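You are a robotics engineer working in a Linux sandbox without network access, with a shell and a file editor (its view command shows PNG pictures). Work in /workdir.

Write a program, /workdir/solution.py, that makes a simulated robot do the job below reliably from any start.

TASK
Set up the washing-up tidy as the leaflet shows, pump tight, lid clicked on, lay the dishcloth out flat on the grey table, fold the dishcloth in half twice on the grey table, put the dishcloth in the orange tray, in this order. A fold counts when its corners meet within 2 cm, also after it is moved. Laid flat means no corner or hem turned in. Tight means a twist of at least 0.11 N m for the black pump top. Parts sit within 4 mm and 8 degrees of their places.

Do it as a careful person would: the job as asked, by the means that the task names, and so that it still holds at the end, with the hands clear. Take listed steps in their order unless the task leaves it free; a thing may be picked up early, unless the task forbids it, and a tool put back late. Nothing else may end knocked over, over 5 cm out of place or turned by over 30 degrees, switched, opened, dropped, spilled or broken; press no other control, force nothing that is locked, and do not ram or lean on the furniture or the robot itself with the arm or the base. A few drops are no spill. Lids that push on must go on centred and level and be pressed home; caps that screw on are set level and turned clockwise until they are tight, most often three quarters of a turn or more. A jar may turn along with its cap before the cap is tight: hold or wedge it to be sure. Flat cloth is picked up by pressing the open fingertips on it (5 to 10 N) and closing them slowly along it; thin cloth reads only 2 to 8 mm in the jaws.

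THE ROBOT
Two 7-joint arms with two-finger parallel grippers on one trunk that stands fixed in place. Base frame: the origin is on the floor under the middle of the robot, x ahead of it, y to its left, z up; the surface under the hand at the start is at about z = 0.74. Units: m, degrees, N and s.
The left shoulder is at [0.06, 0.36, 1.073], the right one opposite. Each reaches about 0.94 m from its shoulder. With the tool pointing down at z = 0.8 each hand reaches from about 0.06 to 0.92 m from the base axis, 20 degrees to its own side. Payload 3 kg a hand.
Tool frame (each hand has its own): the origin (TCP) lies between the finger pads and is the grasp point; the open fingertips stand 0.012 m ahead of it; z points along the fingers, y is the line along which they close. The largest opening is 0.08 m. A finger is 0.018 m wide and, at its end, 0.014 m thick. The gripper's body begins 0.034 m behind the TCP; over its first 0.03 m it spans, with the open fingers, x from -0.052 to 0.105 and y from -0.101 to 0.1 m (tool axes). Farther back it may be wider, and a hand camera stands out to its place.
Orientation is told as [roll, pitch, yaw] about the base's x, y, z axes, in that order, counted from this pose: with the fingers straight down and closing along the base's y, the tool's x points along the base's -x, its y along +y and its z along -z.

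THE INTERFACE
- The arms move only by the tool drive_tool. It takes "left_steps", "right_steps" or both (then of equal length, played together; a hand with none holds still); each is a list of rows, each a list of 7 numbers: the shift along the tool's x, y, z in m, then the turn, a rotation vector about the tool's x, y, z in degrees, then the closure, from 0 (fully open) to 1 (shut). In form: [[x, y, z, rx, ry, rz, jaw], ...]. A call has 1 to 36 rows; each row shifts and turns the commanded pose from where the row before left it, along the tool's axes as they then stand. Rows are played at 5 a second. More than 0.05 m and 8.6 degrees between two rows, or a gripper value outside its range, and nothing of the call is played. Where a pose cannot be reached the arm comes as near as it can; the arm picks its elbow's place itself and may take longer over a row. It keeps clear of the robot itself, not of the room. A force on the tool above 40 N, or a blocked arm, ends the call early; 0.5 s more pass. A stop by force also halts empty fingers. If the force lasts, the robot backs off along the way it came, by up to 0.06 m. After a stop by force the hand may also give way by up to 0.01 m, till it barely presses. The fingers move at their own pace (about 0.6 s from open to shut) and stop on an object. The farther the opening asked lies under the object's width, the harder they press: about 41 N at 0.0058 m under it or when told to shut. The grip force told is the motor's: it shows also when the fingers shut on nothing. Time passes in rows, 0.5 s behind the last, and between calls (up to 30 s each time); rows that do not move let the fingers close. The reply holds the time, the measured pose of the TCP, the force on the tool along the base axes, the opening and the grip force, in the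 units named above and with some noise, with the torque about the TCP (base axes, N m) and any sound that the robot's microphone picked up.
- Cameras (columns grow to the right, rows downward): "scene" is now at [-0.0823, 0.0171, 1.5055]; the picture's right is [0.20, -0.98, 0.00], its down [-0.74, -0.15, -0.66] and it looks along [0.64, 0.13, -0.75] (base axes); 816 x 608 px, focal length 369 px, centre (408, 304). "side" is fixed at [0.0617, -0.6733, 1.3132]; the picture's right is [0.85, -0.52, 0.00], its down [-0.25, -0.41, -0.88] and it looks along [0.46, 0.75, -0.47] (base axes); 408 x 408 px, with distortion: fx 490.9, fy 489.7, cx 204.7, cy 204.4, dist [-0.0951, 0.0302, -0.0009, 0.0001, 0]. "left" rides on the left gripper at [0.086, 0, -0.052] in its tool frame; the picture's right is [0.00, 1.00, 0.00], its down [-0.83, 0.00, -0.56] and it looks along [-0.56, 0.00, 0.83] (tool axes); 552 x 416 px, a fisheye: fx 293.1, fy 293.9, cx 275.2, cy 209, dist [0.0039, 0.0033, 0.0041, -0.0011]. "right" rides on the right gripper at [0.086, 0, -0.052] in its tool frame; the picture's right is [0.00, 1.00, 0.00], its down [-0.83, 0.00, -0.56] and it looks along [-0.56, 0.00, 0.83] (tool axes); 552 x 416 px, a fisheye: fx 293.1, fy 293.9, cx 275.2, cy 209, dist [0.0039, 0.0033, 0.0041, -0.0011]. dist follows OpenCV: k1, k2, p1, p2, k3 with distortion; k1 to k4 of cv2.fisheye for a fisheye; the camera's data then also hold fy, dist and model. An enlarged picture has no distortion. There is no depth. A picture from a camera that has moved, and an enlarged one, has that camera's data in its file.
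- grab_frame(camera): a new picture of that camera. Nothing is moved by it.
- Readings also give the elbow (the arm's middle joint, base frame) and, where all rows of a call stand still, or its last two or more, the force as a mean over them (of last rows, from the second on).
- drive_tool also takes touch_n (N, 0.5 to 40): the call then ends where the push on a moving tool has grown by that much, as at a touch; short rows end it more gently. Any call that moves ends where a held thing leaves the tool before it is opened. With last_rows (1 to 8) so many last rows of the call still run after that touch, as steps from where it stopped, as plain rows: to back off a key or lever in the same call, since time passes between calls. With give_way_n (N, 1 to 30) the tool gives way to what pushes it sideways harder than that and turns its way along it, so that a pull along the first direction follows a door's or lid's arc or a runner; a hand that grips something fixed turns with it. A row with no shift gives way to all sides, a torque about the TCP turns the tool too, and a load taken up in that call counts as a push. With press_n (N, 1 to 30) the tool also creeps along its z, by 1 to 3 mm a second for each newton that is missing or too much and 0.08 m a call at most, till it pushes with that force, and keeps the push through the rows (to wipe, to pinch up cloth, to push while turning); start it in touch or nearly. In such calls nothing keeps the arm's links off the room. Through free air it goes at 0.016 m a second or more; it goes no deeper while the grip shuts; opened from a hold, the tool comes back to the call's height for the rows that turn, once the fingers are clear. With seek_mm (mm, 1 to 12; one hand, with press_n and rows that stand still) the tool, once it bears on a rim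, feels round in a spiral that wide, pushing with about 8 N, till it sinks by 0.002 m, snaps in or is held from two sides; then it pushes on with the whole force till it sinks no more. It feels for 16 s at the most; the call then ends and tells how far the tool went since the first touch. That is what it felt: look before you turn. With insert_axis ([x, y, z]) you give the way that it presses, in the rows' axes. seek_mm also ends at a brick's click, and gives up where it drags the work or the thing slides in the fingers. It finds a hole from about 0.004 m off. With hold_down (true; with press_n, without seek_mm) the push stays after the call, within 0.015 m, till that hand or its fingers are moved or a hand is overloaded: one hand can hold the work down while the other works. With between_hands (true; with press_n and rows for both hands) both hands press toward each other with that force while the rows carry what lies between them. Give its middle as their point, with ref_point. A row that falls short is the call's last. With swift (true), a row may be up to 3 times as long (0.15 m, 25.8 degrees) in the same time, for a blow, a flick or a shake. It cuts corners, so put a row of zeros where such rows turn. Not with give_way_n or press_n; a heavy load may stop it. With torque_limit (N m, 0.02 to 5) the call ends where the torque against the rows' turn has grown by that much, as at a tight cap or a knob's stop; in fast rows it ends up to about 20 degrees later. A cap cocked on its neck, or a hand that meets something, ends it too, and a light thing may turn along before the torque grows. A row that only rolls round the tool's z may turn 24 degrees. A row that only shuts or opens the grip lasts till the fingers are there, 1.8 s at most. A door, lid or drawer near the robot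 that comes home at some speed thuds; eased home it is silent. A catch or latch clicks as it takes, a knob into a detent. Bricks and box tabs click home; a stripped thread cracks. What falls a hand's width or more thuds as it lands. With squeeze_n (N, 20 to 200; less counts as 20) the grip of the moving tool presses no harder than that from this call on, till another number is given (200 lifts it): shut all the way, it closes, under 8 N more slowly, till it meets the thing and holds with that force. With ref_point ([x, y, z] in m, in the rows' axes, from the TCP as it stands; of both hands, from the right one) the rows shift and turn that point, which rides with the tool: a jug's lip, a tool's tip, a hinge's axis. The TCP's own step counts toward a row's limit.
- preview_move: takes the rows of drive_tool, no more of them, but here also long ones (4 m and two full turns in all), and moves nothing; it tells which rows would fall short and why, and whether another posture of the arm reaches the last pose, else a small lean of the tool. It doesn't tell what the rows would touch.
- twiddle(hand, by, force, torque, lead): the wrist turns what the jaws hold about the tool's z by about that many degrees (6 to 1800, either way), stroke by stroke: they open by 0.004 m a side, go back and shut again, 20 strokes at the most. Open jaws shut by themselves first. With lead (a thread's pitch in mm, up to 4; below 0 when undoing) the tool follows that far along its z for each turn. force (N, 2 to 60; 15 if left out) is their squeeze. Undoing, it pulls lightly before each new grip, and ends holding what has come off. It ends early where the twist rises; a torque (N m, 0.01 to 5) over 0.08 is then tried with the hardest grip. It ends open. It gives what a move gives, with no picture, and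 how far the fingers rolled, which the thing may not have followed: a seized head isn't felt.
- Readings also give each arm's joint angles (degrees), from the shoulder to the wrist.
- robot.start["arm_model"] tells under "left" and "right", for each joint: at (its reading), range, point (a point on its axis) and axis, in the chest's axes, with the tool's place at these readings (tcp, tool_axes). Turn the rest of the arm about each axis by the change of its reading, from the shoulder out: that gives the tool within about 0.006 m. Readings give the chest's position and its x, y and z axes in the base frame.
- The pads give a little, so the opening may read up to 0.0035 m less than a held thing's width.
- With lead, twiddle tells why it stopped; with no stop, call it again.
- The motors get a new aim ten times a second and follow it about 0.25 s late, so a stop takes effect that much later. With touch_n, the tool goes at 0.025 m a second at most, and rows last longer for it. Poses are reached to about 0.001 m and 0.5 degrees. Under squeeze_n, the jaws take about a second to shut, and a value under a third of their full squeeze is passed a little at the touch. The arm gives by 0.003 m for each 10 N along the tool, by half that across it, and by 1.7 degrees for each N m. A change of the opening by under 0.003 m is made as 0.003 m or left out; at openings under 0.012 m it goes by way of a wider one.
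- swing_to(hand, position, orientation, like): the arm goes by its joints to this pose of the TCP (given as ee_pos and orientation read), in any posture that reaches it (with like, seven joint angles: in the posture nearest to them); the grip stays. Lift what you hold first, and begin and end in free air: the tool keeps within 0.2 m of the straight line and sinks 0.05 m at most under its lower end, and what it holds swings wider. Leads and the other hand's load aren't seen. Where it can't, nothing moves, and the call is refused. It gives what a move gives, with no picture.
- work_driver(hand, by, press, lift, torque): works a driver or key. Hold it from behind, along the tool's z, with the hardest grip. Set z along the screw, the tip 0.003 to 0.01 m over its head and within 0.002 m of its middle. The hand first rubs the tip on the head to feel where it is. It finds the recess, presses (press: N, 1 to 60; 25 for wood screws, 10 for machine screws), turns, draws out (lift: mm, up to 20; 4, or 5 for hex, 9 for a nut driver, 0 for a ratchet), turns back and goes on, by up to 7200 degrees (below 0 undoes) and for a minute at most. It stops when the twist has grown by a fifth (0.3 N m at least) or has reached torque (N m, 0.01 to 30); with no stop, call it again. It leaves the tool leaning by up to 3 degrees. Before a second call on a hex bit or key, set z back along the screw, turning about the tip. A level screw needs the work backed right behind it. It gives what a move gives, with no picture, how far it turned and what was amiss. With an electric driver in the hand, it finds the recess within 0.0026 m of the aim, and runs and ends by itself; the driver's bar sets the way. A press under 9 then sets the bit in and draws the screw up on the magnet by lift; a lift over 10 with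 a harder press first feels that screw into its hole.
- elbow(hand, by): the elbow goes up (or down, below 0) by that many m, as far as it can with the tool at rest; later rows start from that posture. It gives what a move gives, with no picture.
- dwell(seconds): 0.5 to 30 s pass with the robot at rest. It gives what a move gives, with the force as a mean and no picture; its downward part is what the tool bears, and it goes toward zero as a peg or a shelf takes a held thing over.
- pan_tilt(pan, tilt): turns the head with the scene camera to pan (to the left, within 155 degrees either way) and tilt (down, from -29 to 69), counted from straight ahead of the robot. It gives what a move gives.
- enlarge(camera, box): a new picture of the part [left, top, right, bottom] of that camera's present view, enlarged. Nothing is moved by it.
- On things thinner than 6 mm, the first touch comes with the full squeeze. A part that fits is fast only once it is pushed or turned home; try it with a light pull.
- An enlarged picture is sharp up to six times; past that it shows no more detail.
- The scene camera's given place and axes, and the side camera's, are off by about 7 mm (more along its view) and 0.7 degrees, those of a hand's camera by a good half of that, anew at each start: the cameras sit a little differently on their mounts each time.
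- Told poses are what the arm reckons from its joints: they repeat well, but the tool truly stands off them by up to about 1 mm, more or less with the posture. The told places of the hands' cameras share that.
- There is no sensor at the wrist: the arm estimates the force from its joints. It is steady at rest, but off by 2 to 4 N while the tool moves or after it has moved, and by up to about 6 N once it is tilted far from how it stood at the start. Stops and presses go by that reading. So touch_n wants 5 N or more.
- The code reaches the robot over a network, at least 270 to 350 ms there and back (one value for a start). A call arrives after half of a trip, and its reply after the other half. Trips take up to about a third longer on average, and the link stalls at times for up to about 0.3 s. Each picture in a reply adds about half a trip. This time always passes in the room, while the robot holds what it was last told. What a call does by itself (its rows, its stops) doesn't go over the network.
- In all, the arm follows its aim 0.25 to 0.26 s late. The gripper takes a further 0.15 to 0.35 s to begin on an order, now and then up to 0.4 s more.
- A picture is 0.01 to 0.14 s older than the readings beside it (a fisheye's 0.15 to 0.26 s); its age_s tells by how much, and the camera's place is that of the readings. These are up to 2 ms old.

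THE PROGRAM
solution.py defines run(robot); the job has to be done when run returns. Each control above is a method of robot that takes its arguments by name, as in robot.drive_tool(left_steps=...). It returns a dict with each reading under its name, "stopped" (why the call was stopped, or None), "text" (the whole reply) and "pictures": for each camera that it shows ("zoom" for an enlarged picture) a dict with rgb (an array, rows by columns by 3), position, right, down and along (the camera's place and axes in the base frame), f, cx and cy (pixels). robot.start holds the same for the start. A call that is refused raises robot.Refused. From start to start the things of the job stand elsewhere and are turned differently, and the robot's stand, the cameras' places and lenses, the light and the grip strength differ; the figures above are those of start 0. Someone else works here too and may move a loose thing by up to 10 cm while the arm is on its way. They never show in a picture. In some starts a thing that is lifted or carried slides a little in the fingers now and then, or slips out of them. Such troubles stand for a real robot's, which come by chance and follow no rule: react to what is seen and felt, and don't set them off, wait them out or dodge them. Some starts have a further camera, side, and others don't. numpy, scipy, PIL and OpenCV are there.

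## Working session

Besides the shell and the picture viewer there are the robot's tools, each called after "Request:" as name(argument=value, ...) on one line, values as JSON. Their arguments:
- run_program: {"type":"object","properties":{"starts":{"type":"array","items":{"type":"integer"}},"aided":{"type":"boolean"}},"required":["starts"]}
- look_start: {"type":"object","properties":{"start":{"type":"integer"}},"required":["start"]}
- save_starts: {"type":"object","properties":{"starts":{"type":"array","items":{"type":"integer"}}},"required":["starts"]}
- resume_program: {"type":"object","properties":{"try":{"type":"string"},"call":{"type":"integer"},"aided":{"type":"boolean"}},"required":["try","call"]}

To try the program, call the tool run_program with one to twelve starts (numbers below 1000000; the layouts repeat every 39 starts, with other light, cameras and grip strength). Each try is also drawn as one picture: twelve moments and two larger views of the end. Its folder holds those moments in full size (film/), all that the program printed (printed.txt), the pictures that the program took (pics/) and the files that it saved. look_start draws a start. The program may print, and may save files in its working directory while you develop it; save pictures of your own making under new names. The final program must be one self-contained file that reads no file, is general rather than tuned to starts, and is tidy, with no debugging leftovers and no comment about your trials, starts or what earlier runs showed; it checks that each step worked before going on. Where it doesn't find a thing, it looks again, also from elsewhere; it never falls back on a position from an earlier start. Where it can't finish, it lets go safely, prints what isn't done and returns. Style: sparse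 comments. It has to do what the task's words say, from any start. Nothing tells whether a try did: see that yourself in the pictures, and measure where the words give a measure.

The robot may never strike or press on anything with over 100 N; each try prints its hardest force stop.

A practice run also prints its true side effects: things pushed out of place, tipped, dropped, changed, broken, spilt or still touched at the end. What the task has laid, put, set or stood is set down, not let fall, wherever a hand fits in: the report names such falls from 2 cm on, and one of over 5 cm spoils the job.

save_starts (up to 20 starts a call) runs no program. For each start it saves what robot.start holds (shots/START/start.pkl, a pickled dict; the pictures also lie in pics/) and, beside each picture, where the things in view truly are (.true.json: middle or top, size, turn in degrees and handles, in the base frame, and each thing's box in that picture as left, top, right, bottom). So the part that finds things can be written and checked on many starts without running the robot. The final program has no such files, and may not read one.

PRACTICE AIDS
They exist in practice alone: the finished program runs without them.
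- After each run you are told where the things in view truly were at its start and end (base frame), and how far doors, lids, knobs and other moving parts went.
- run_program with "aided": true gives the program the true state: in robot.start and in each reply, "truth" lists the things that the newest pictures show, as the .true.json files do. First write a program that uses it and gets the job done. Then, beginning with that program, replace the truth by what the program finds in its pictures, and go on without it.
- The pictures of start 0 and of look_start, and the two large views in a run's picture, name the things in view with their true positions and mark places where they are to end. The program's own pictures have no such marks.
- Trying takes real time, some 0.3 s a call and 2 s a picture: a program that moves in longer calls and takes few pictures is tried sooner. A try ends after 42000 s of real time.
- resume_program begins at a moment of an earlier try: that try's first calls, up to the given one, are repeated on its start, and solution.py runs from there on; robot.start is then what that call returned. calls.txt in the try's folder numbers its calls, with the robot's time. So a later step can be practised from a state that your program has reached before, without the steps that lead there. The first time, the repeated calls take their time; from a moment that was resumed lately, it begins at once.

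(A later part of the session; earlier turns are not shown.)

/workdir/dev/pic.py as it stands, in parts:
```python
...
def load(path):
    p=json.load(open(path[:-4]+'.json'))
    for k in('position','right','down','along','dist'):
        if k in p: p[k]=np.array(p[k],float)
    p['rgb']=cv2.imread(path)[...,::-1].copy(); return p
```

View /workdir/runs/057_start20/pics/003_zoom.png

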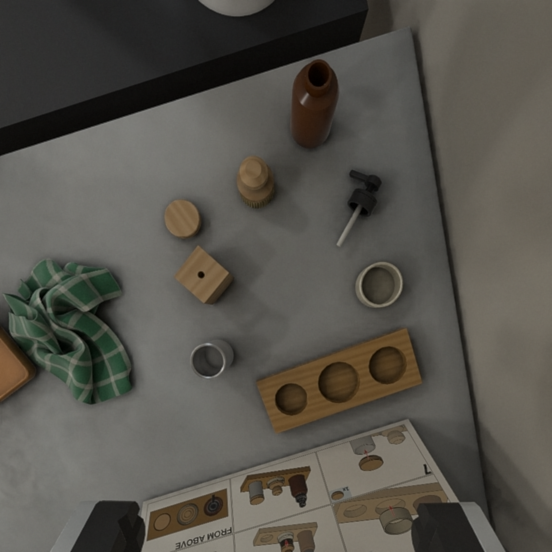

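View /workdir/runs/057_start20/pics/000_scene.png

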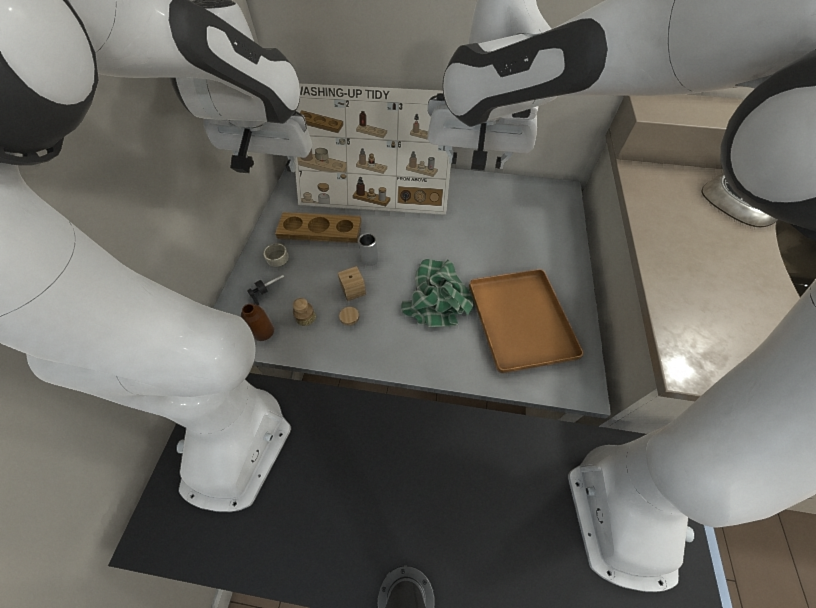

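```bash
cd /workdir; cat src/a_core.py
```

```text
"""Sets up the washing-up tidy, lays the dishcloth flat, folds it twice and puts it in the tray."""
from collections import namedtuple
from contextlib import suppress

import cv2
import numpy as np
from scipy import ndimage
from scipy.optimize import least_squares
from scipy.spatial.transform import Rotation

TABLE = 0.74
AHEAD, LEFT, UP = np.eye(3)
OPEN = 0.08
GIVE = 0.00045  # m per N that the arm yields downward


class Trouble(Exception):
    """A step did not work out."""


# ---------------------------------------------------------------- geometry

def vec(*parts):
    return np.hstack(parts).astype(float)


def norm(v):
    return np.linalg.norm(v, axis=-1)


def unit(v):
    return v / np.maximum(norm(v), 1e-12)[..., None]


def wrap(angle, period=360.0):
    return (angle + period / 2) % period - period / 2


def heading(angle):
    a = np.radians(angle)
    return np.stack([np.cos(a), np.sin(a), np.zeros_like(a)], -1)


def bearing(v):
    return np.degrees(np.arctan2(v[..., 1], v[..., 0]))


def at_height(p, z):
    return vec(p[:2], z)


def spin(rotvec):
    return Rotation.from_rotvec(rotvec, degrees=True).as_matrix()


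def spin_of(matrix):
    return Rotation.from_matrix(matrix).as_rotvec(degrees=True)


def tool_axes(yaw, pitch=0.0, roll=0.0):
    return Rotation.from_euler('xyz', [roll, pitch, yaw], degrees=True).as_matrix() * [-1, 1, -1]


def apply(matrix, v):
    return (matrix @ v[..., None])[..., 0]


def lattice(*ranges):
    return np.stack(np.meshgrid(*ranges, indexing='ij'), -1).reshape(-1, len(ranges))


def balls(points, radius=0.0):
    points = np.atleast_2d(points)
    return np.c_[points, np.full(len(points), radius)]


# ---------------------------------------------------------------- obstacles

def box(centre, size, axes=np.eye(3)):
    def distance(points):
        d = np.abs((points - centre) @ axes) - np.asarray(size) / 2
        return norm(np.maximum(d, 0)) + np.minimum(d.max(-1), 0)
    return distance


def cylinder(foot, axis, radius, low, high):
    def distance(points):
        d = points - foot
        along = d @ axis
        across = np.sqrt(np.maximum((d * d).sum(-1) - along ** 2, 0)) - radius
        beyond = np.maximum(low - along, along - high)
        return np.hypot(np.maximum(across, 0), np.maximum(beyond, 0)) + np.minimum(np.maximum(across, beyond), 0)
    return distance


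def half_space(point, normal):
    return lambda points: (points - point) @ normal


def cluster(spheres):
    def distance(points):
        squares = (points ** 2).sum(-1)[..., None] - 2 * points @ spheres[:, :3].T + (spheres[:, :3] ** 2).sum(-1)
        return (np.sqrt(np.maximum(squares, 0)) - spheres[:, 3]).min(-1)
    return distance


def clearance(solids, spheres):
    """Least distance of each set of spheres (..., n, 4) from the solids."""
    least = np.full(spheres.shape[:-2], 1.0)
    for solid in solids:
        least = np.minimum(least, (solid(spheres[..., :3]) - spheres[..., 3]).min(-1))
    return least


def separation(first, second):
    """Least distance between two sets of spheres (..., n, 4)."""
    a, b = first[..., :3], second[..., :3]
    squares = (a ** 2).sum(-1)[..., :, None] - 2 * a @ np.swapaxes(b, -1, -2) + (b ** 2).sum(-1)[..., None, :]
    return (np.sqrt(np.maximum(squares, 0)) - first[..., :, None, 3] - second[..., None, :, 3]).min((-1, -2))


def carried(spheres, pos, axes):
    centres = spheres[:, :3] @ np.swapaxes(axes, -1, -2) + pos[..., None, :]
    return np.concatenate([centres, np.broadcast_to(spheres[:, 3:], centres.shape[:-1] + (1,))], -1)


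def finger_spheres(gap):
    outline = [(0, 0.012), (0.014, 0.012), (0, -0.002), (0.016, -0.002), (0.021, -0.014), (0.027, -0.027)]
    return balls([(x, side * (gap / 2 + y), z) for side in (-1, 1) for x in (-0.009, 0, 0.009) for y, z in outline])


PALM = np.vstack([
    balls(lattice([-0.012, 0.012], np.linspace(-0.093, 0.093, 15), [-0.043]), 0.009),
    balls(lattice([0], np.linspace(-0.082, 0.082, 7), [-0.062, -0.09]), 0.022),
    balls(lattice([-0.043], [-0.008, 0.008], [-0.051, -0.073]), 0.01),
    balls([(0.094, 0, -0.062)], 0.021),
    balls(np.linspace((0.03, 0, -0.09), (0.075, 0, -0.07), 5), 0.009),
    balls(lattice([0], [0], [-0.125, -0.155, -0.2]), 0.046),
    balls(lattice([0], [-0.075, 0.075], [-0.13]), 0.026)])
HULL = np.vstack([PALM[PALM[:, 3] > 0.02], balls(lattice([0], [-0.035, 0, 0.035], [-0.012]), 0.025), balls((-0.038, 0, -0.062), 0.019)])


# ---------------------------------------------------------------- kinematics

class Chain:
    """Kinematics of one arm, for many postures at once (angles in degrees)."""

    def __init__(self, model, chest, chest_axes, side):
        frame = np.array(chest_axes, float).T
        self.at = np.array(model['at'], float)
        self.low, self.high = np.array(model['range'], float).T
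        self.points = np.array(model['point']) @ frame.T + chest
        self.axes = unit(np.array(model['axis']) @ frame.T)
        self.tcp = frame @ model['tcp'] + chest
        self.tool = Rotation.from_matrix(frame @ np.array(model['tool_axes']).T).as_matrix()
        shoulder, _, upper, elbow, wrist, _, last = self.points
        ahead = self.axes[4] * np.sign(self.axes[4] @ (wrist - elbow))
        inward = -side * self.axes[5]
        self.flesh = {
            2: np.vstack([balls(np.linspace(shoulder, upper, 4)[1:], 0.075), balls(elbow + side * 0.05 * self.axes[3], 0.066)]),
            3: np.vstack([balls(elbow - side * 0.05 * self.axes[3], 0.066), balls(wrist - 0.37 * ahead, 0.07)]),
            4: np.vstack([balls([wrist - d * ahead for d in (0.3, 0.24)], 0.064),
                          balls([wrist - d * ahead + s * inward for d, s in ((0.18, 0.04), (0.12, 0.07), (0.06, 0.08))], 0.052),
                          balls(wrist + 0.07 * inward, 0.061)]),
            5: np.vstack([balls(np.linspace(wrist, last - 0.145 * self.tool[:, 2], 3), 0.054), balls(last - 0.045 * self.tool[:, 2], 0.05)])}

    def links(self, q):
        turn, shift, frames = np.eye(3), np.zeros(3), []
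        for i in range(7):
            a = np.radians(q[..., i] - self.at[i])[..., None, None]
            k = np.cross(np.eye(3), self.axes[i])
            step = np.eye(3) + np.sin(a) * k + (1 - np.cos(a)) * (k @ k)
            shift = shift + apply(turn, self.points[i] - step @ self.points[i])
            turn = turn @ step
            frames.append((turn, shift))
        return frames

    def pose(self, q):
        turn, shift = self.links(q)[-1]
        return turn @ self.tcp + shift, turn @ self.tool

    def spheres(self, q):
        frames = self.links(q)
        return np.concatenate([carried(s, frames[i][1], frames[i][0]) for i, s in self.flesh.items()], -2)

    def approach(self, q, pos, axes, rounds, swivel=None):
        """Least joint motion toward the pose; with swivel, the elbow goes that far out of the arm's upright plane."""
        for _ in range(rounds):
            frames = self.links(q)
            points = np.stack([turn @ p + shift for (turn, shift), p in zip(frames, self.points)], -2)
            hinges = np.stack([turn @ a for (turn, _), a in zip(frames, self.axes)], -2)
            turn, shift = frames[-1]
            now = turn @ self.tcp + shift
            twist = 0.5 * np.cross(turn @ self.tool, axes, axis=-2).sum(-1)
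            error = np.concatenate([pos - now, 0.3 * twist], -1)
            slope = np.concatenate([np.cross(hinges, now[..., None, :] - points), 0.3 * hinges], -1)
            if swivel is not None:
                across = unit(np.cross(UP, points[..., 4, :] - self.points[0]))
                out = ((points[..., 3, :] - self.points[0]) * across).sum(-1)
                lever = (np.cross(hinges, points[..., 3:4, :] - points) * across[..., None, :]).sum(-1) * (np.arange(7) < 3)
                error = np.concatenate([error, 0.3 * (swivel - out)[..., None]], -1)
                slope = np.concatenate([slope, 0.3 * lever[..., None]], -1)
            damped = np.swapaxes(slope, -1, -2) @ slope + 2e-5 * np.eye(error.shape[-1])
            step = np.degrees(slope @ np.linalg.solve(damped, error[..., None]))[..., 0]
            q = q + step / np.maximum(np.abs(step).max(-1, keepdims=True) / 25, 1)
        return q

    def solve(self, pos, axes, swivel):
        wrist = pos - 0.207 * axes[..., 2] - self.points[0]
        q = np.zeros(pos.shape[:-1] + (7,)) + [0, 0, 0, 120, 0, 60, 0]
        q[..., 0] = bearing(wrist) * self.axes[0, 2]
        q[..., 1] = np.interp(norm(wrist[..., :2]), [0.3, 0.55, 0.8], [-35, 5, 65])
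        q[..., 3] = np.interp(norm(wrist), [0.3, 0.55, 0.8], [165, 125, 45])
        for _ in range(2):
            turn, _ = self.links(q)[-1]
            now = turn @ self.tool
            rest = np.swapaxes(now, -1, -2) @ axes
            roll = np.degrees(np.arctan2(rest[..., 1, 0] - rest[..., 0, 1], rest[..., 0, 0] + rest[..., 1, 1]))
            q[..., 6] += roll * np.sign(self.axes[6] @ self.tool[:, 2])
            q = self.approach(q, pos, axes, 9, swivel)
        # Of the two shoulder postures with the same elbow, take the one whose upper arm is not rolled over.
        q[..., :3] = np.where(np.abs(wrap(q[..., 2:3])) > 100, q[..., :3] * (1, -1, 1) + (180, 0, 180), q[..., :3])
        middle = (self.low + self.high) / 2
        return self.approach(middle + wrap(q - middle), pos, axes, 3)

    def follow(self, q, positions, axes):
        """Postures along a path (first index), and for each step whether the arm gets there in comfort."""
        path = []
        for p, a in zip(positions, axes):
            q = self.approach(q, p, a, 3)
            path.append(q)
        path = np.array(path)
        p, a = self.pose(path)
        reached = (norm(p - positions) < 0.001) & (np.abs(a - axes).max((-1, -2)) < 0.01)
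        return path, reached & (self.leeway(path) > 3) & (path[..., 3] > 30)

    def leeway(self, q):
        return np.minimum(q - self.low, self.high - q).min(-1)

    def unsteadiness(self, q):
        """Where the joints turn far for a little height, the arm misjudges its force and chatters in contact."""
        pos, axes = self.pose(q)
        return np.maximum(norm(self.approach(q, pos + 0.001 * UP, axes, 1) - q) - 0.33, 0)


# ---------------------------------------------------------------- the robot

Pose = namedtuple('Pose', 'pos axes')
Station = namedtuple('Station', 'cost pos axes above q room tag')


class Hand:
    def __init__(self, body, name, side):
        start = body.robot.start
        self.body, self.name, self.side = body, name, side
        self.chain = Chain(start['arm_model'][name], np.array(start['chest position']), start['chest axes'], side)
        self.load = np.zeros((0, 4))
        self.read(start)
        self.aim = Pose(self.pos, self.axes)
        self.jaw = self.closure

    def read(self, reply):
        if self.name + '_ee_pos' in reply:
            self.pos, angles, self.force, self.torque, self.q = (
                np.array(reply[f'{self.name}_{key}'], float) for key in ('ee_pos', 'orientation', 'ft_force', 'ft_torque', 'joint angles'))
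            self.axes = tool_axes(*angles[::-1])
            self.gap = reply[self.name + '_finger_gap']
            self.closure = 1.0 if reply[self.name + '_grasp_force'] > 5 else float(np.clip(1 - self.gap / OPEN, 0, 1))

    @property
    def other(self):
        return self.body.right if self.side > 0 else self.body.left

    def spheres(self, q, load=None):
        load = self.load if load is None else load
        own = np.vstack([PALM, finger_spheres(self.gap), load])
        return np.concatenate([self.chain.spheres(q), carried(own, *self.chain.pose(q))], -2)

    def hull(self, q):
        return np.concatenate([self.chain.spheres(q), carried(HULL, *self.chain.pose(q))], -2)

    def bulk(self):
        return cluster(self.hull(self.q))

    def stations(self, options, solids, gap, rise, margin=0.003, load=None, near=(), alone=False, keep=40):
        """Ranks tool poses (pos, axes, cost, tag) that can be reached straight down from `rise` above.

        The solids in `near` only have to clear the palm and the arm.
        """
        if not options:
            return []
        pos, axes, cost = (np.array([o[i] for o in options], float) for i in range(3))
        fingers = finger_spheres(gap) if load is None else np.vstack([finger_spheres(gap), load])
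        solids, near, mate = list(solids), list(near), [] if alone else [self.other.bulk()]
        room = clearance(solids + near, carried(PALM, pos, axes))
        for share in (0, 0.15, 0.4, 1):
            ok = room > margin
            lifted = pos[ok] + share * rise * UP
            room[ok] = np.minimum(room[ok], clearance(solids, carried(fingers, lifted, axes[ok])))
            if share:
                room[ok] = np.minimum(room[ok], clearance(solids + near, carried(PALM, lifted, axes[ok])))
        wrist = norm(pos - 0.207 * axes[..., 2] - self.chain.points[0])
        usable = np.flatnonzero((room > margin) & (wrist < 0.81))
        order = usable[np.argsort((cost + crowding(room))[usable])]
        found = []
        for first in range(0, len(order), keep):
            swivels = -self.side * np.array([0, 0.07, 0.15, -0.07])
            index = np.repeat(order[first:first + keep], len(swivels))
            swivel = np.tile(swivels, len(index) // len(swivels))
            heights = np.linspace(0, rise, 2 + int(rise / 0.03))[:, None, None] * UP
            q = self.chain.solve(pos[index], axes[index], swivel)
            path, fine = self.chain.follow(q, pos[index] + heights, np.broadcast_to(axes[index], (len(heights),) + axes[index].shape))
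            arm_room = clearance(solids + near + mate, self.chain.spheres(path)).min(0)
            hand_room = clearance(mate, carried(PALM, pos[index] + heights, axes[index])).min(0)
            strain = (np.maximum(15 - self.chain.leeway(path).min(0), 0) / 10 + np.maximum(12 - path[..., 5].min(0), 0) / 6
                      + np.maximum(45 - path[..., 3].min(0), 0) / 15 + np.abs(path[-1] - self.q).max(-1) / 300 + (q[:, 2] / 90) ** 2
                      + 6 * self.chain.unsteadiness(q))
            total = cost[index] + crowding(room[index]) + crowding(np.minimum(arm_room, hand_room) / 2) + strain
            for k in np.flatnonzero(fine.all(0) & (arm_room > margin + 0.003) & (hand_room > 0.01)):
                i = index[k]
                found.append(Station(total[k], pos[i], axes[i], pos[i] + rise * UP, path[-1, k], room[i], options[i][3]))
            if len(found) > 5:
                break
        return sorted(found, key=lambda s: s.cost)

    def swing_room(self, start, end, solids, level):
        """Clearance of a move by the joints, or -1 if it strays or tips what is held."""
        q = np.linspace(start, end, 3 + int(np.abs(end - start).max() / 4))
        pos, axes = self.chain.pose(q)
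        line = np.linspace(pos[0], pos[-1], 20)
        stray = norm(pos[:, None] - line).min(1).max() > 0.17 or pos[:, 2].min() < min(pos[0, 2], pos[-1, 2]) - 0.04
        if stray or (level and (axes[:, 2] @ axes[0, 2]).min() < np.cos(np.radians(level))):
            return -1
        room = clearance(solids, self.spheres(q))
        needed = np.minimum(np.minimum(room[0] + 0.002 * np.arange(len(q)), room[-1] + 0.002 * np.arange(len(q))[::-1]) - 0.003, 0.025)
        return (room - needed).min()

    def route(self, goal, solids, level, detour):
        solids = list(solids) + [self.other.bulk()]
        if not detour and self.swing_room(self.q, goal, solids, level) > 0:
            return [goal]
        (start_pos, start_axes), end_pos = self.chain.pose(self.q), self.chain.pose(goal)[0]
        random = np.random.default_rng(detour)
        for attempt in range(13 * detour, 60):
            count = 1 + attempt % 3
            shares = (np.arange(count) + random.uniform(0.2, 0.8, count) if attempt > 2 else np.arange(count) + 0.5) / count
            q = self.q + shares[:, None] * (goal - self.q)
            pos = start_pos + shares[:, None] * (end_pos - start_pos)
            pos = pos + [0, -0.03 * self.side, 0.03] + random.uniform(-1, 1, (count, 3)) * min(0.004 * attempt, 0.12) + 0.002 * attempt * UP
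            axes = self.chain.pose(q)[1]
            if level:
                lean = np.cross(apply(axes, start_axes[2]), UP)
                axes = spin(np.degrees(np.arcsin(np.clip(norm(lean), 0, 1)))[:, None] * unit(lean)) @ axes
            q = self.chain.approach(q, pos, axes, 8)
            stops = [self.q, *q, goal]
            free = self.chain.leeway(q).min() > 3 and clearance(solids, self.spheres(q)).min() > 0.02
            if free and all(self.swing_room(a, b, solids, level) > 0 for a, b in zip(stops, stops[1:])):
                return stops[1:]
        return None

    def swing(self, stations, solids, level=None):
        """Goes above the first of the stations to which there is a free way."""
        queue = [(station, 0) for station in stations[:8]]
        for station, detour in queue:
            route = self.route(station.q, solids, level, detour)
            if route is None:
                continue
            try:
                for q in route:
                    pos, axes = (station.above, station.axes) if q is route[-1] else self.chain.pose(q)
                    angles = Rotation.from_matrix(axes * [-1, 1, -1]).as_euler('xyz', degrees=True)
                    reply = self.body.call('swing_to', hand=self.name, position=pos.tolist(), orientation=angles.tolist(), like=q.tolist())
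                    self.aim = Pose(self.pos, self.axes) if reply['stopped'] else Pose(pos, axes)
                    if reply['stopped']:
                        raise Trouble(f'the {self.name} arm was stopped: {reply["stopped"]}')
                return station
            except self.body.robot.Refused:
                log('   REFUSED', sys.exc_info()[1])  #DEV
                queue.append((station, detour + 1))
        raise Trouble(f'there is no free way for the {self.name} arm')

    def go_home(self, solids, busy=()):
        """Goes to the side, and higher up if the other arm is to pass close by."""
        places = [vec(0.4, 0.36 if self.side > 0 else -0.48, z) for z in (1.1, 1.3)]
        hindrance = lambda q: 300 * max(0.04 - clearance(busy, self.hull(q)), 0)
        if norm(self.pos - places).min() > 0.03 or hindrance(self.q):
            options = [(pos, tool_axes(yaw), abs(yaw) / 50 + 3 * n, None) for n, pos in enumerate(places) for yaw in (0, -20, 20)]
            self.swing(sorted(self.stations(options, solids, self.gap, 0.0), key=lambda s: s.cost + hindrance(s.q)), solids)
            if busy and self.pos[2] > 1.2: log('   PARKED HIGH', self.name, 'room %.3f' % clearance(busy, self.hull(self.q)))  #DEV

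    def park(self, solids, busy=()):
        try:
            self.go_home(solids, busy)
        except Trouble:
            self.other.go_home(solids)
            self.go_home(solids, busy)

    def rows(self, poses):
        rows = []
        for pos, axes, jaw in poses:
            rows.append([*((pos - self.aim.pos) @ self.aim.axes).tolist(), *spin_of(self.aim.axes.T @ axes).tolist(), float(jaw)])
            self.aim, self.jaw = Pose(pos, axes), float(jaw)
        return rows

    def resync(self, stopped, pressed):
        """Rows count from the commanded pose, which stops and presses shift."""
        if stopped:
            self.aim = Pose(self.pos, self.axes)
            if abs(self.closure - self.jaw) > 0.05:
                self.jaw = self.closure
        elif pressed:
            self.aim = Pose(self.pos - GIVE * self.force[2] * UP, self.aim.axes)
        elif norm(self.force) < 7 and (norm(self.aim.pos - self.pos) > 0.005 or norm(spin_of(self.aim.axes @ self.axes.T)) > 1.5):
            self.aim = Pose(self.pos, self.axes)

    def path(self, pos=None, axes=None, step=0.03, turn=7.0, count=1, start=None):
        start = start or self.aim
        shift = np.zeros(3) if pos is None else pos - start[0]
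        rotvec = np.zeros(3) if axes is None else spin_of(axes @ start[1].T)
        count = int(max(count, np.ceil(norm(shift) / step), np.ceil(norm(rotvec) / turn)))
        return [(start[0] + s * shift, spin(s * rotvec) @ start[1], self.jaw) for s in np.arange(1, count + 1) / count]

    def move(self, pos=None, axes=None, step=0.03, turn=7.0, count=1, **options):
        return self.body.play({self: self.path(pos, axes, step, turn, count)}, **options)

    def set_gap(self, gap, **options):
        self.jaw = float(np.clip(1 - gap / OPEN, 0, 1))
        return self.move(**options)

    def press(self, force, rows, **options):
        return self.move(count=rows, press_n=force, insert_axis=(-UP @ self.axes).tolist(), **options)


def crowding(room):
    return 3 * np.exp(-np.maximum(room, 0) / 0.007)


class Body:
    def __init__(self, robot):
        self.robot = robot
        self.left, self.right = Hand(self, 'left', 1), Hand(self, 'right', -1)
        self.heard = ''

    def call(self, control, **arguments):
        reply = getattr(self.robot, control)(**arguments)
        self.left.read(reply)
        self.right.read(reply)
        self.heard += str(reply.get('heard') or '')
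        trace(self, control, arguments, reply)  #DEV
        return reply

    def play(self, paths, **options):
        rows = {hand.name + '_steps': hand.rows(poses) for hand, poses in paths.items()}
        for first in range(0, len(next(iter(rows.values()))), 36):
            try:
                reply = self.call('drive_tool', **{key: r[first:first + 36] for key, r in rows.items()}, **options)
            except self.robot.Refused as refusal:
                for hand in paths:
                    hand.resync(True, False)
                raise Trouble(f'a move was refused: {refusal}')
            reply['stopped'] = reply['stopped'] or next((key for key in reply if 'out of reach' in key), None)
            if reply['stopped']:
                break
        for hand in paths:
            hand.resync(reply['stopped'], 'press_n' in options)
        return reply
```

```bash
cd /workdir; ls shots | head -30 | tr '\n' ' '; echo; python3 - <<'E'
import json,glob
for d in sorted(glob.glob('shots/*'),key=lambda s:int(s.split('/')[1])):
    f=glob.glob(d+'/pics/*scene*.true.json')+glob.glob(d+'/*scene*.true.json')
    if not f: print(d,'none'); continue
    t=json.load(open(f[0]))
    t=t if isinstance(t,list) else t.get('things',t)
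    for x in t:
        if 'grey table' in x.get('name',''): print(d, {k:v for k,v in x.items() if k in('top','size','middle')})
E
cat runs/057_start22/calls.txt | awk '{print $4}' | uniq -c | tr '\n' ' ' | cut -c1-3000; ls runs/057_start22/pics | grep png | tr '\n' ' '
```

```text
0 1 10 11 12 13 14 15 16 17 18 19 2 3 4 5 6 7 8 9 
shots/0 {'top': [0.748, 0.14, 0.74], 'size': [0.89, 0.705]}
shots/1 {'top': [0.648, 0.09, 0.74], 'size': [0.89, 0.705]}
shots/2 {'top': [0.648, 0.09, 0.74], 'size': [0.89, 0.705]}
shots/3 {'top': [0.648, 0.09, 0.74], 'size': [0.89, 0.705]}
shots/4 {'top': [0.748, 0.19, 0.74], 'size': [0.89, 0.705]}
shots/5 {'top': [0.698, 0.14, 0.74], 'size': [0.89, 0.705]}
shots/6 {'top': [0.698, 0.09, 0.74], 'size': [0.89, 0.705]}
shots/7 {'top': [0.698, 0.14, 0.74], 'size': [0.89, 0.705]}
shots/8 {'top': [0.598, 0.14, 0.74], 'size': [0.89, 0.705]}
shots/9 {'top': [0.748, 0.09, 0.74], 'size': [0.89, 0.705]}
shots/10 {'top': [0.648, 0.14, 0.74], 'size': [0.89, 0.705]}
shots/11 {'top': [0.648, 0.09, 0.74], 'size': [0.89, 0.705]}
shots/12 {'top': [0.798, 0.09, 0.74], 'size': [0.89, 0.705]}
shots/13 {'top': [0.698, 0.14, 0.74], 'size': [0.89, 0.705]}
shots/14 {'top': [0.748, 0.09, 0.74], 'size': [0.89, 0.705]}
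shots/15 {'top': [0.648, 0.09, 0.74], 'size': [0.89, 0.705]}
shots/16 {'top': [0.748, 0.14, 0.74], 'size': [0.89, 0.705]}
shots/17 {'top': [0.648, 0.09, 0.74], 'size': [0.89, 0.705]}
shots/18 {'top': [0.648, 0.09, 0.74], 'size': [0.89, 0.705]}
shots/19 {'top': [0.748, 0.14, 0.74], 'size': [0.89, 0.705]}
      2 swing_to       1 enlarge       1 swing_to       1 enlarge       1 swing_to       1 enlarge       1 swing_to       1 enlarge       1 swing_to       1 enlarge       1 swing_to       1 enlarge       1 drive_tool       1 swing_to       1 drive_tool       1 grab_frame       3 drive_tool       1 swing_to       1 enlarge       1 swing_to       1 enlarge       1 swing_to       1 enlarge       1 drive_tool       1 swing_to       1 drive_tool       1 grab_frame       4 drive_tool       3 swing_to       1 grab_frame       6 drive_tool       1 grab_frame       1 drive_tool       1 swing_to       1 drive_tool       1 grab_frame       4 drive_tool       1 swing_to       5 drive_tool       1 swing_to       1 enlarge       1 swing_to       1 enlarge       1 swing_to       1 enlarge       1 drive_tool       1 swing_to       1 drive_tool       1 grab_frame       4 drive_tool       2 swing_to       1 grab_frame      11 drive_tool       1 grab_frame       1 drive_tool       2 swing_to       2 drive_tool       1 grab_frame       1 drive_tool       1 grab_frame      18 drive_tool       2 swing_to       1 enlarge       1 swing_to       1 enlarge       1 swing_to       1 enlarge       1 drive_tool       1 swing_to       2 drive_tool       1 grab_frame       1 drive_tool       1 grab_frame       8 drive_tool       2 swing_to       1 enlarge       1 swing_to       1 enlarge       1 swing_to       1 enlarge       1 drive_tool       1 swing_to       2 drive_tool       1 grab_frame       1 drive_tool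       1 grab_frame       3 drive_tool       1 swing_to       1 enlarge       1 swing_to       1 enlarge       1 swing_to       1 enlarge       1 drive_tool       1 swing_to       2 drive_tool       1 grab_frame       1 drive_tool       1 grab_frame       3 drive_tool       1 swing_to       1 enlarge       1 swing_to       1 enlarge       1 swing_to       1 enlarge       1 drive_tool       1 swing_to       2 drive_tool       1 grab_frame       1 drive_tool       1 grab_frame       3 drive_tool       1 swing_to       1 enlarge       1 swing_to       1 enlarge       1 swing_to       1 enlarge       1 drive_tool       1 swing_to       2 drive_tool       1 grab_frame       1 drive_tool       1 grab_frame       3 drive_tool       1 swing_to       1 enlarge       1 swing_to       1 enlarge       1 swing_to       1 enlarge       1 drive_tool       1 swing_to       2 drive_tool       1 grab_frame       1 drive_tool       1 grab_frame       3 drive_tool       1 swing_to       1 enlarge       1 swing_to       1 enlarge       1 swing_to       1 enlarge       1 drive_tool       1 swing_to       2 drive_tool       1 grab_frame       1 drive_tool       1 grab_frame       3 drive_tool       1 swing_to       1 enlarge       1 swing_to       1 enlarge       1 swing_to       1 enlarge       1 drive_tool       1 swing_to       2 drive_tool       1 grab_frame       1 drive_tool       1 grab_frame       3 drive_tool       1 swing_to       1 enlarge       1 swing_to       1 enlarge       1 swi
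000_left.png 000_right.png 000_scene.png 000_side.png 003_zoom.png 006_zoom.png 009_zoom.png 012_zoom.png 015_zoom.png 017_zoom.png 023_left.png 029_zoom.png 031_zoom.png 034_zoom.png 039_left.png 050_left.png 059_left.png 064_left.png 079_zoom.png 081_zoom.png 084_zoom.png 089_left.png 097_left.png 111_left.png 118_left.png 120_left.png 144_zoom.png 146_zoom.png 149_zoom.png 154_left.png 157_left.png 169_zoom.png 171_zoom.png 173_zoom.png 179_left.png 181_left.png 186_zoom.png 188_zoom.png 191_zoom.png 196_left.png 199_left.png 204_zoom.png 206_zoom.png 208_zoom.png 214_left.png 216_left.png 221_zoom.png 223_zoom.png 226_zoom.png 231_left.png 233_left.png 239_zoom.png 241_zoom.png 243_zoom.png 249_left.png 251_left.png 256_zoom.png 258_zoom.png 260_zoom.png 266_left.png 268_left.png 273_zoom.png 275_zoom.png 278_zoom.png 283_left.png 285_left.png 290_zoom.png 292_zoom.png 295_zoom.png 300_left.png 302_left.png 307_zoom.png 309_zoom.png 312_zoom.png 317_left.png 319_left.png 331_zoom.png 333_zoom.png 335_zoom.png 340_left.png 342_left.png 348_zoom.png 350_zoom.png 352_zoom.png 357_left.png 359_left.png 365_zoom.png 367_zoom.png 369_zoom.png 374_left.png 376_left.png 381_zoom.png 384_zoom.png 386_zoom.png 391_left.png 393_left.png 398_zoom.png 400_zoom.png 402_zoom.png 408_left.png 410_left.png 415_zoom.png 417_zoom.png 419_zoom.png 424_left.png 427_left.png 432_zoom.png 434_zoom.png 436_zoom.png 441_left.png 443_left.png 
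```

View /workdir/runs/057_start22/film.png

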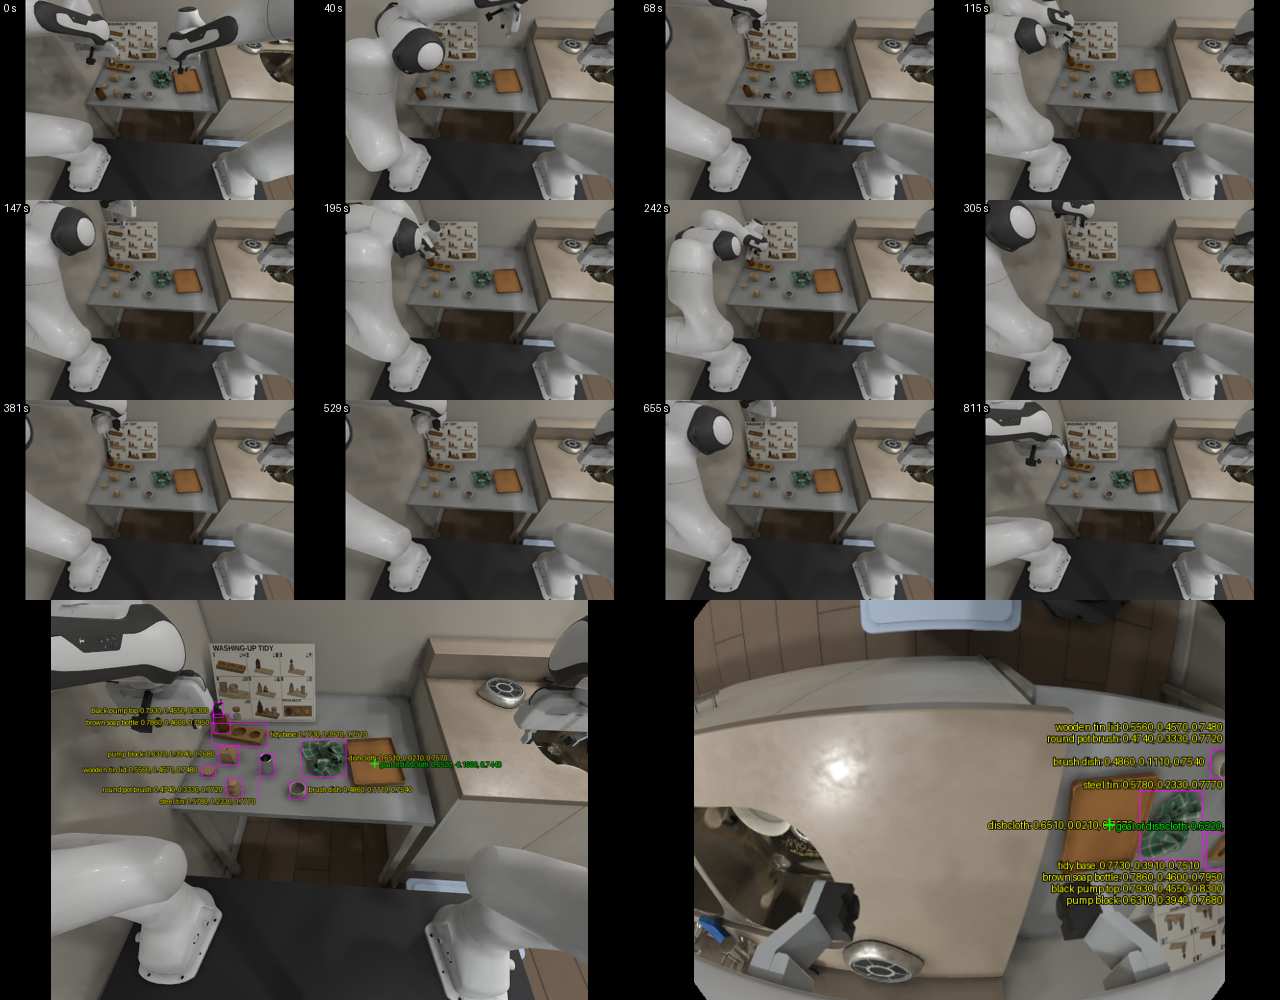

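```bash
cd /workdir; cat dev/p4.py | head -80; echo ------; cat dev/p5.py | head -80
```

```text
"""Smoke test of the assembly code with a stand-in robot."""
from p1 import *
n=int(sys.argv[1]); true=layout(n)
class F2(Fake):
    width=0.03
    def reply(s):
        r=Fake.reply(s)
        if s.gap['left']<0.001: r['left_finger_gap']=F2.width-0.001
        r['pictures']={**r['pictures'],'zoom':r['pictures']['left']}; return r
    def drive_tool(s,**kw):
        r=Fake.drive_tool(s,**kw)
        if s.gap['left']<0.001: r['left_finger_gap']=F2.width-0.001
        if 'touch_n' in kw and kw['touch_n']==6: pass
        return r
real_settle=mod.settle
real_scan=mod.scan; seen={}
def scan(name,*a,**k):
    if 'lying' in name: real_scan(name,*a,**k); return [toppled(name[6:],vec(0.5,0.15,0),150)]
    return [true.things[name]]
def settle(name,sights,pose,reach,turn=0.0):
    real_settle(name,sights,pose,reach,turn)
    if name in ('bottle','brush','tin') and lies(pose):
        seen[name]=seen.get(name,0)+1; return pose,5*(seen[name]<4)
    return pose,(2.0 if name.endswith('well') or pose.pos[2]<TABLE+.003 or any(p.axes[2,2]<.7 for p in [pose]) or reach!=0.008 else 0.1)
if len(sys.argv)>2: mod.scan=scan; mod.settle=settle
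osd=Tidy.screw_down
def sd(self): F2.width=0.034; return osd(self)
Tidy.screw_down=sd
op=Tidy.pick
def pick(self,name,st,width): F2.width=width; return op(self,name,st,width)
Tidy.pick=pick
Tidy.lower=(lambda f:lambda s,p,sl:0*f(s,p,sl))(Tidy.lower)
mod.trace=lambda *a:None; mod.start_no=lambda:int(os.environ.get('S',117))
t0=time.time(); mod.run(F2(n)); print(time.time()-t0)
------
"""Planning of the cloth steps on the saved layouts, with an ideal cloth."""
from p1 import *
class F3(Fake):
    def reply(s):
        r=Fake.reply(s)
        for n in ('left','right'):
            if s.gap[n]<0.001: r[n+'_finger_gap']=0.004
        return r
class Seen:
    def __init__(s,q): s.q=q; s.centre=q.mean(0); s.edge=np.linspace(q,np.roll(q,1,0),60).reshape(-1,3); s.share=1
    def quad(s):
        q=s.q[np.argsort(bearing(s.q-s.q.mean(0)))]; return np.roll(q,-(np.roll(q,-1,0)-q)[:,1].argmin(),0).copy()
    def near_side(s): return np.array([0,sides_of(s.quad())[0]])
class E(Eyes):
    def look(s,wide=False): return None
    def find_tray(s):
        s.visit(s.room.things['tray'].pos,0.5,(0,10,20,30,40,50),-45+np.array([0,15,-15,30,-30])); return s.room.things['tray']
    def find_cloth(s,centre):
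        s.visit(centre,0.47,(0,10,20,30)); q=s.q
        s.room.cloth=balls(np.linspace(np.linspace(q[0],q[1],8),np.linspace(q[3],q[2],8),8).reshape(-1,3)+.011*UP,.02); return Seen(q)
class L(Laundry):
    def slide(s,start,end,turn=0.0,gap=0.07):
        Laundry.slide(s,start,end,turn,gap); s.eyes.q=end-0.003*unit(end-start)+(s.eyes.q-start)@spin(turn*UP).T
def assembled(n):
    room=layout(n)
    if os.environ.get('MOVE'):
        r=np.random.default_rng(n+100*int(os.environ['MOVE'])); d=vec(r.choice([.241,.291,.341,.391,.441])-room.front,r.choice([.549,.599,.649])-room.wall,0)
        room.front+=d[0]; room.wall+=d[1]; room.things={k:Pose(p.pos+d,p.axes) for k,p in room.things.items()}; room.cloth[:,:3]+=d
    for name in PARTS:
        room.things[name]=upright(room.seat(name),bearing(room.things['base'].axes[:,0])-90); room.fitted.append(name)
    return room
def rect(front,y,length,width,yaw=0):
    return vec(front+.027+length/2,y,TABLE)+np.array([(-1,1,0),(-1,-1,0),(1,-1,0),(1,1,0)])*(length/2,width/2,0)@spin(yaw*UP).T
if __name__=='__main__':
  mod.trace=lambda *a:None
  out=[]
  mod.log=lambda *a: out.append(' '.join(map(str,a)).replace('   PLAN ','').replace('np.float64','').replace(', ',',')) if 'inset' in str(a[0]) or 'PARKED' in str(a[0]) or 'PLAN' in str(a[0]) and ('both' in a[0] or float(a[0].split()[-1])>4 or len(a)>1 and type(a[1]) is tuple and np.ndim(a[1][0])==0 and a[1][1]>0) else None
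  for n in map(int,sys.argv[1:]):
   for length,width in (CLOTH[::-1],CLOTH):
    f=F3(n); body=Body(f); room=assembled(n); eyes=E(body,room); job=L(body,room,eyes); t0=time.process_time(); out.clear()
    try:
        job.home=eyes.find_tray()
        job.move_tray(upright((min(job.front+0.55,0.94),room.wall-0.789,TABLE),90))
        eyes.q=rect(room.front,job.lane,length,width,3); job.centre=job.middle
        out.append('T'); job.turn_over(job.look()); quad=eyes.q=rect(room.front,job.lane,length,width)
        out.append('M'); job.smooth(job.look().quad(),(2,1),(3,0))
        if length<.3:
            out.append("W"); job.swivel(job.look().quad()); raise Trouble("end")
        for step in (job.fold,job.fold,job.stow):
            out.append(step.__name__[0].upper()); eyes.q=step(quad); quad=np.roll(job.check_shape(eyes.q),1,0)
    except Trouble as e: out.append('!!! %s'%e)
    print(n,'%.2f %.2f'%(room.front,room.wall),length,'t %.0f cpu %.0f'%(f.t,time.process_time()-t0),' | '.join(out),flush=True)
```

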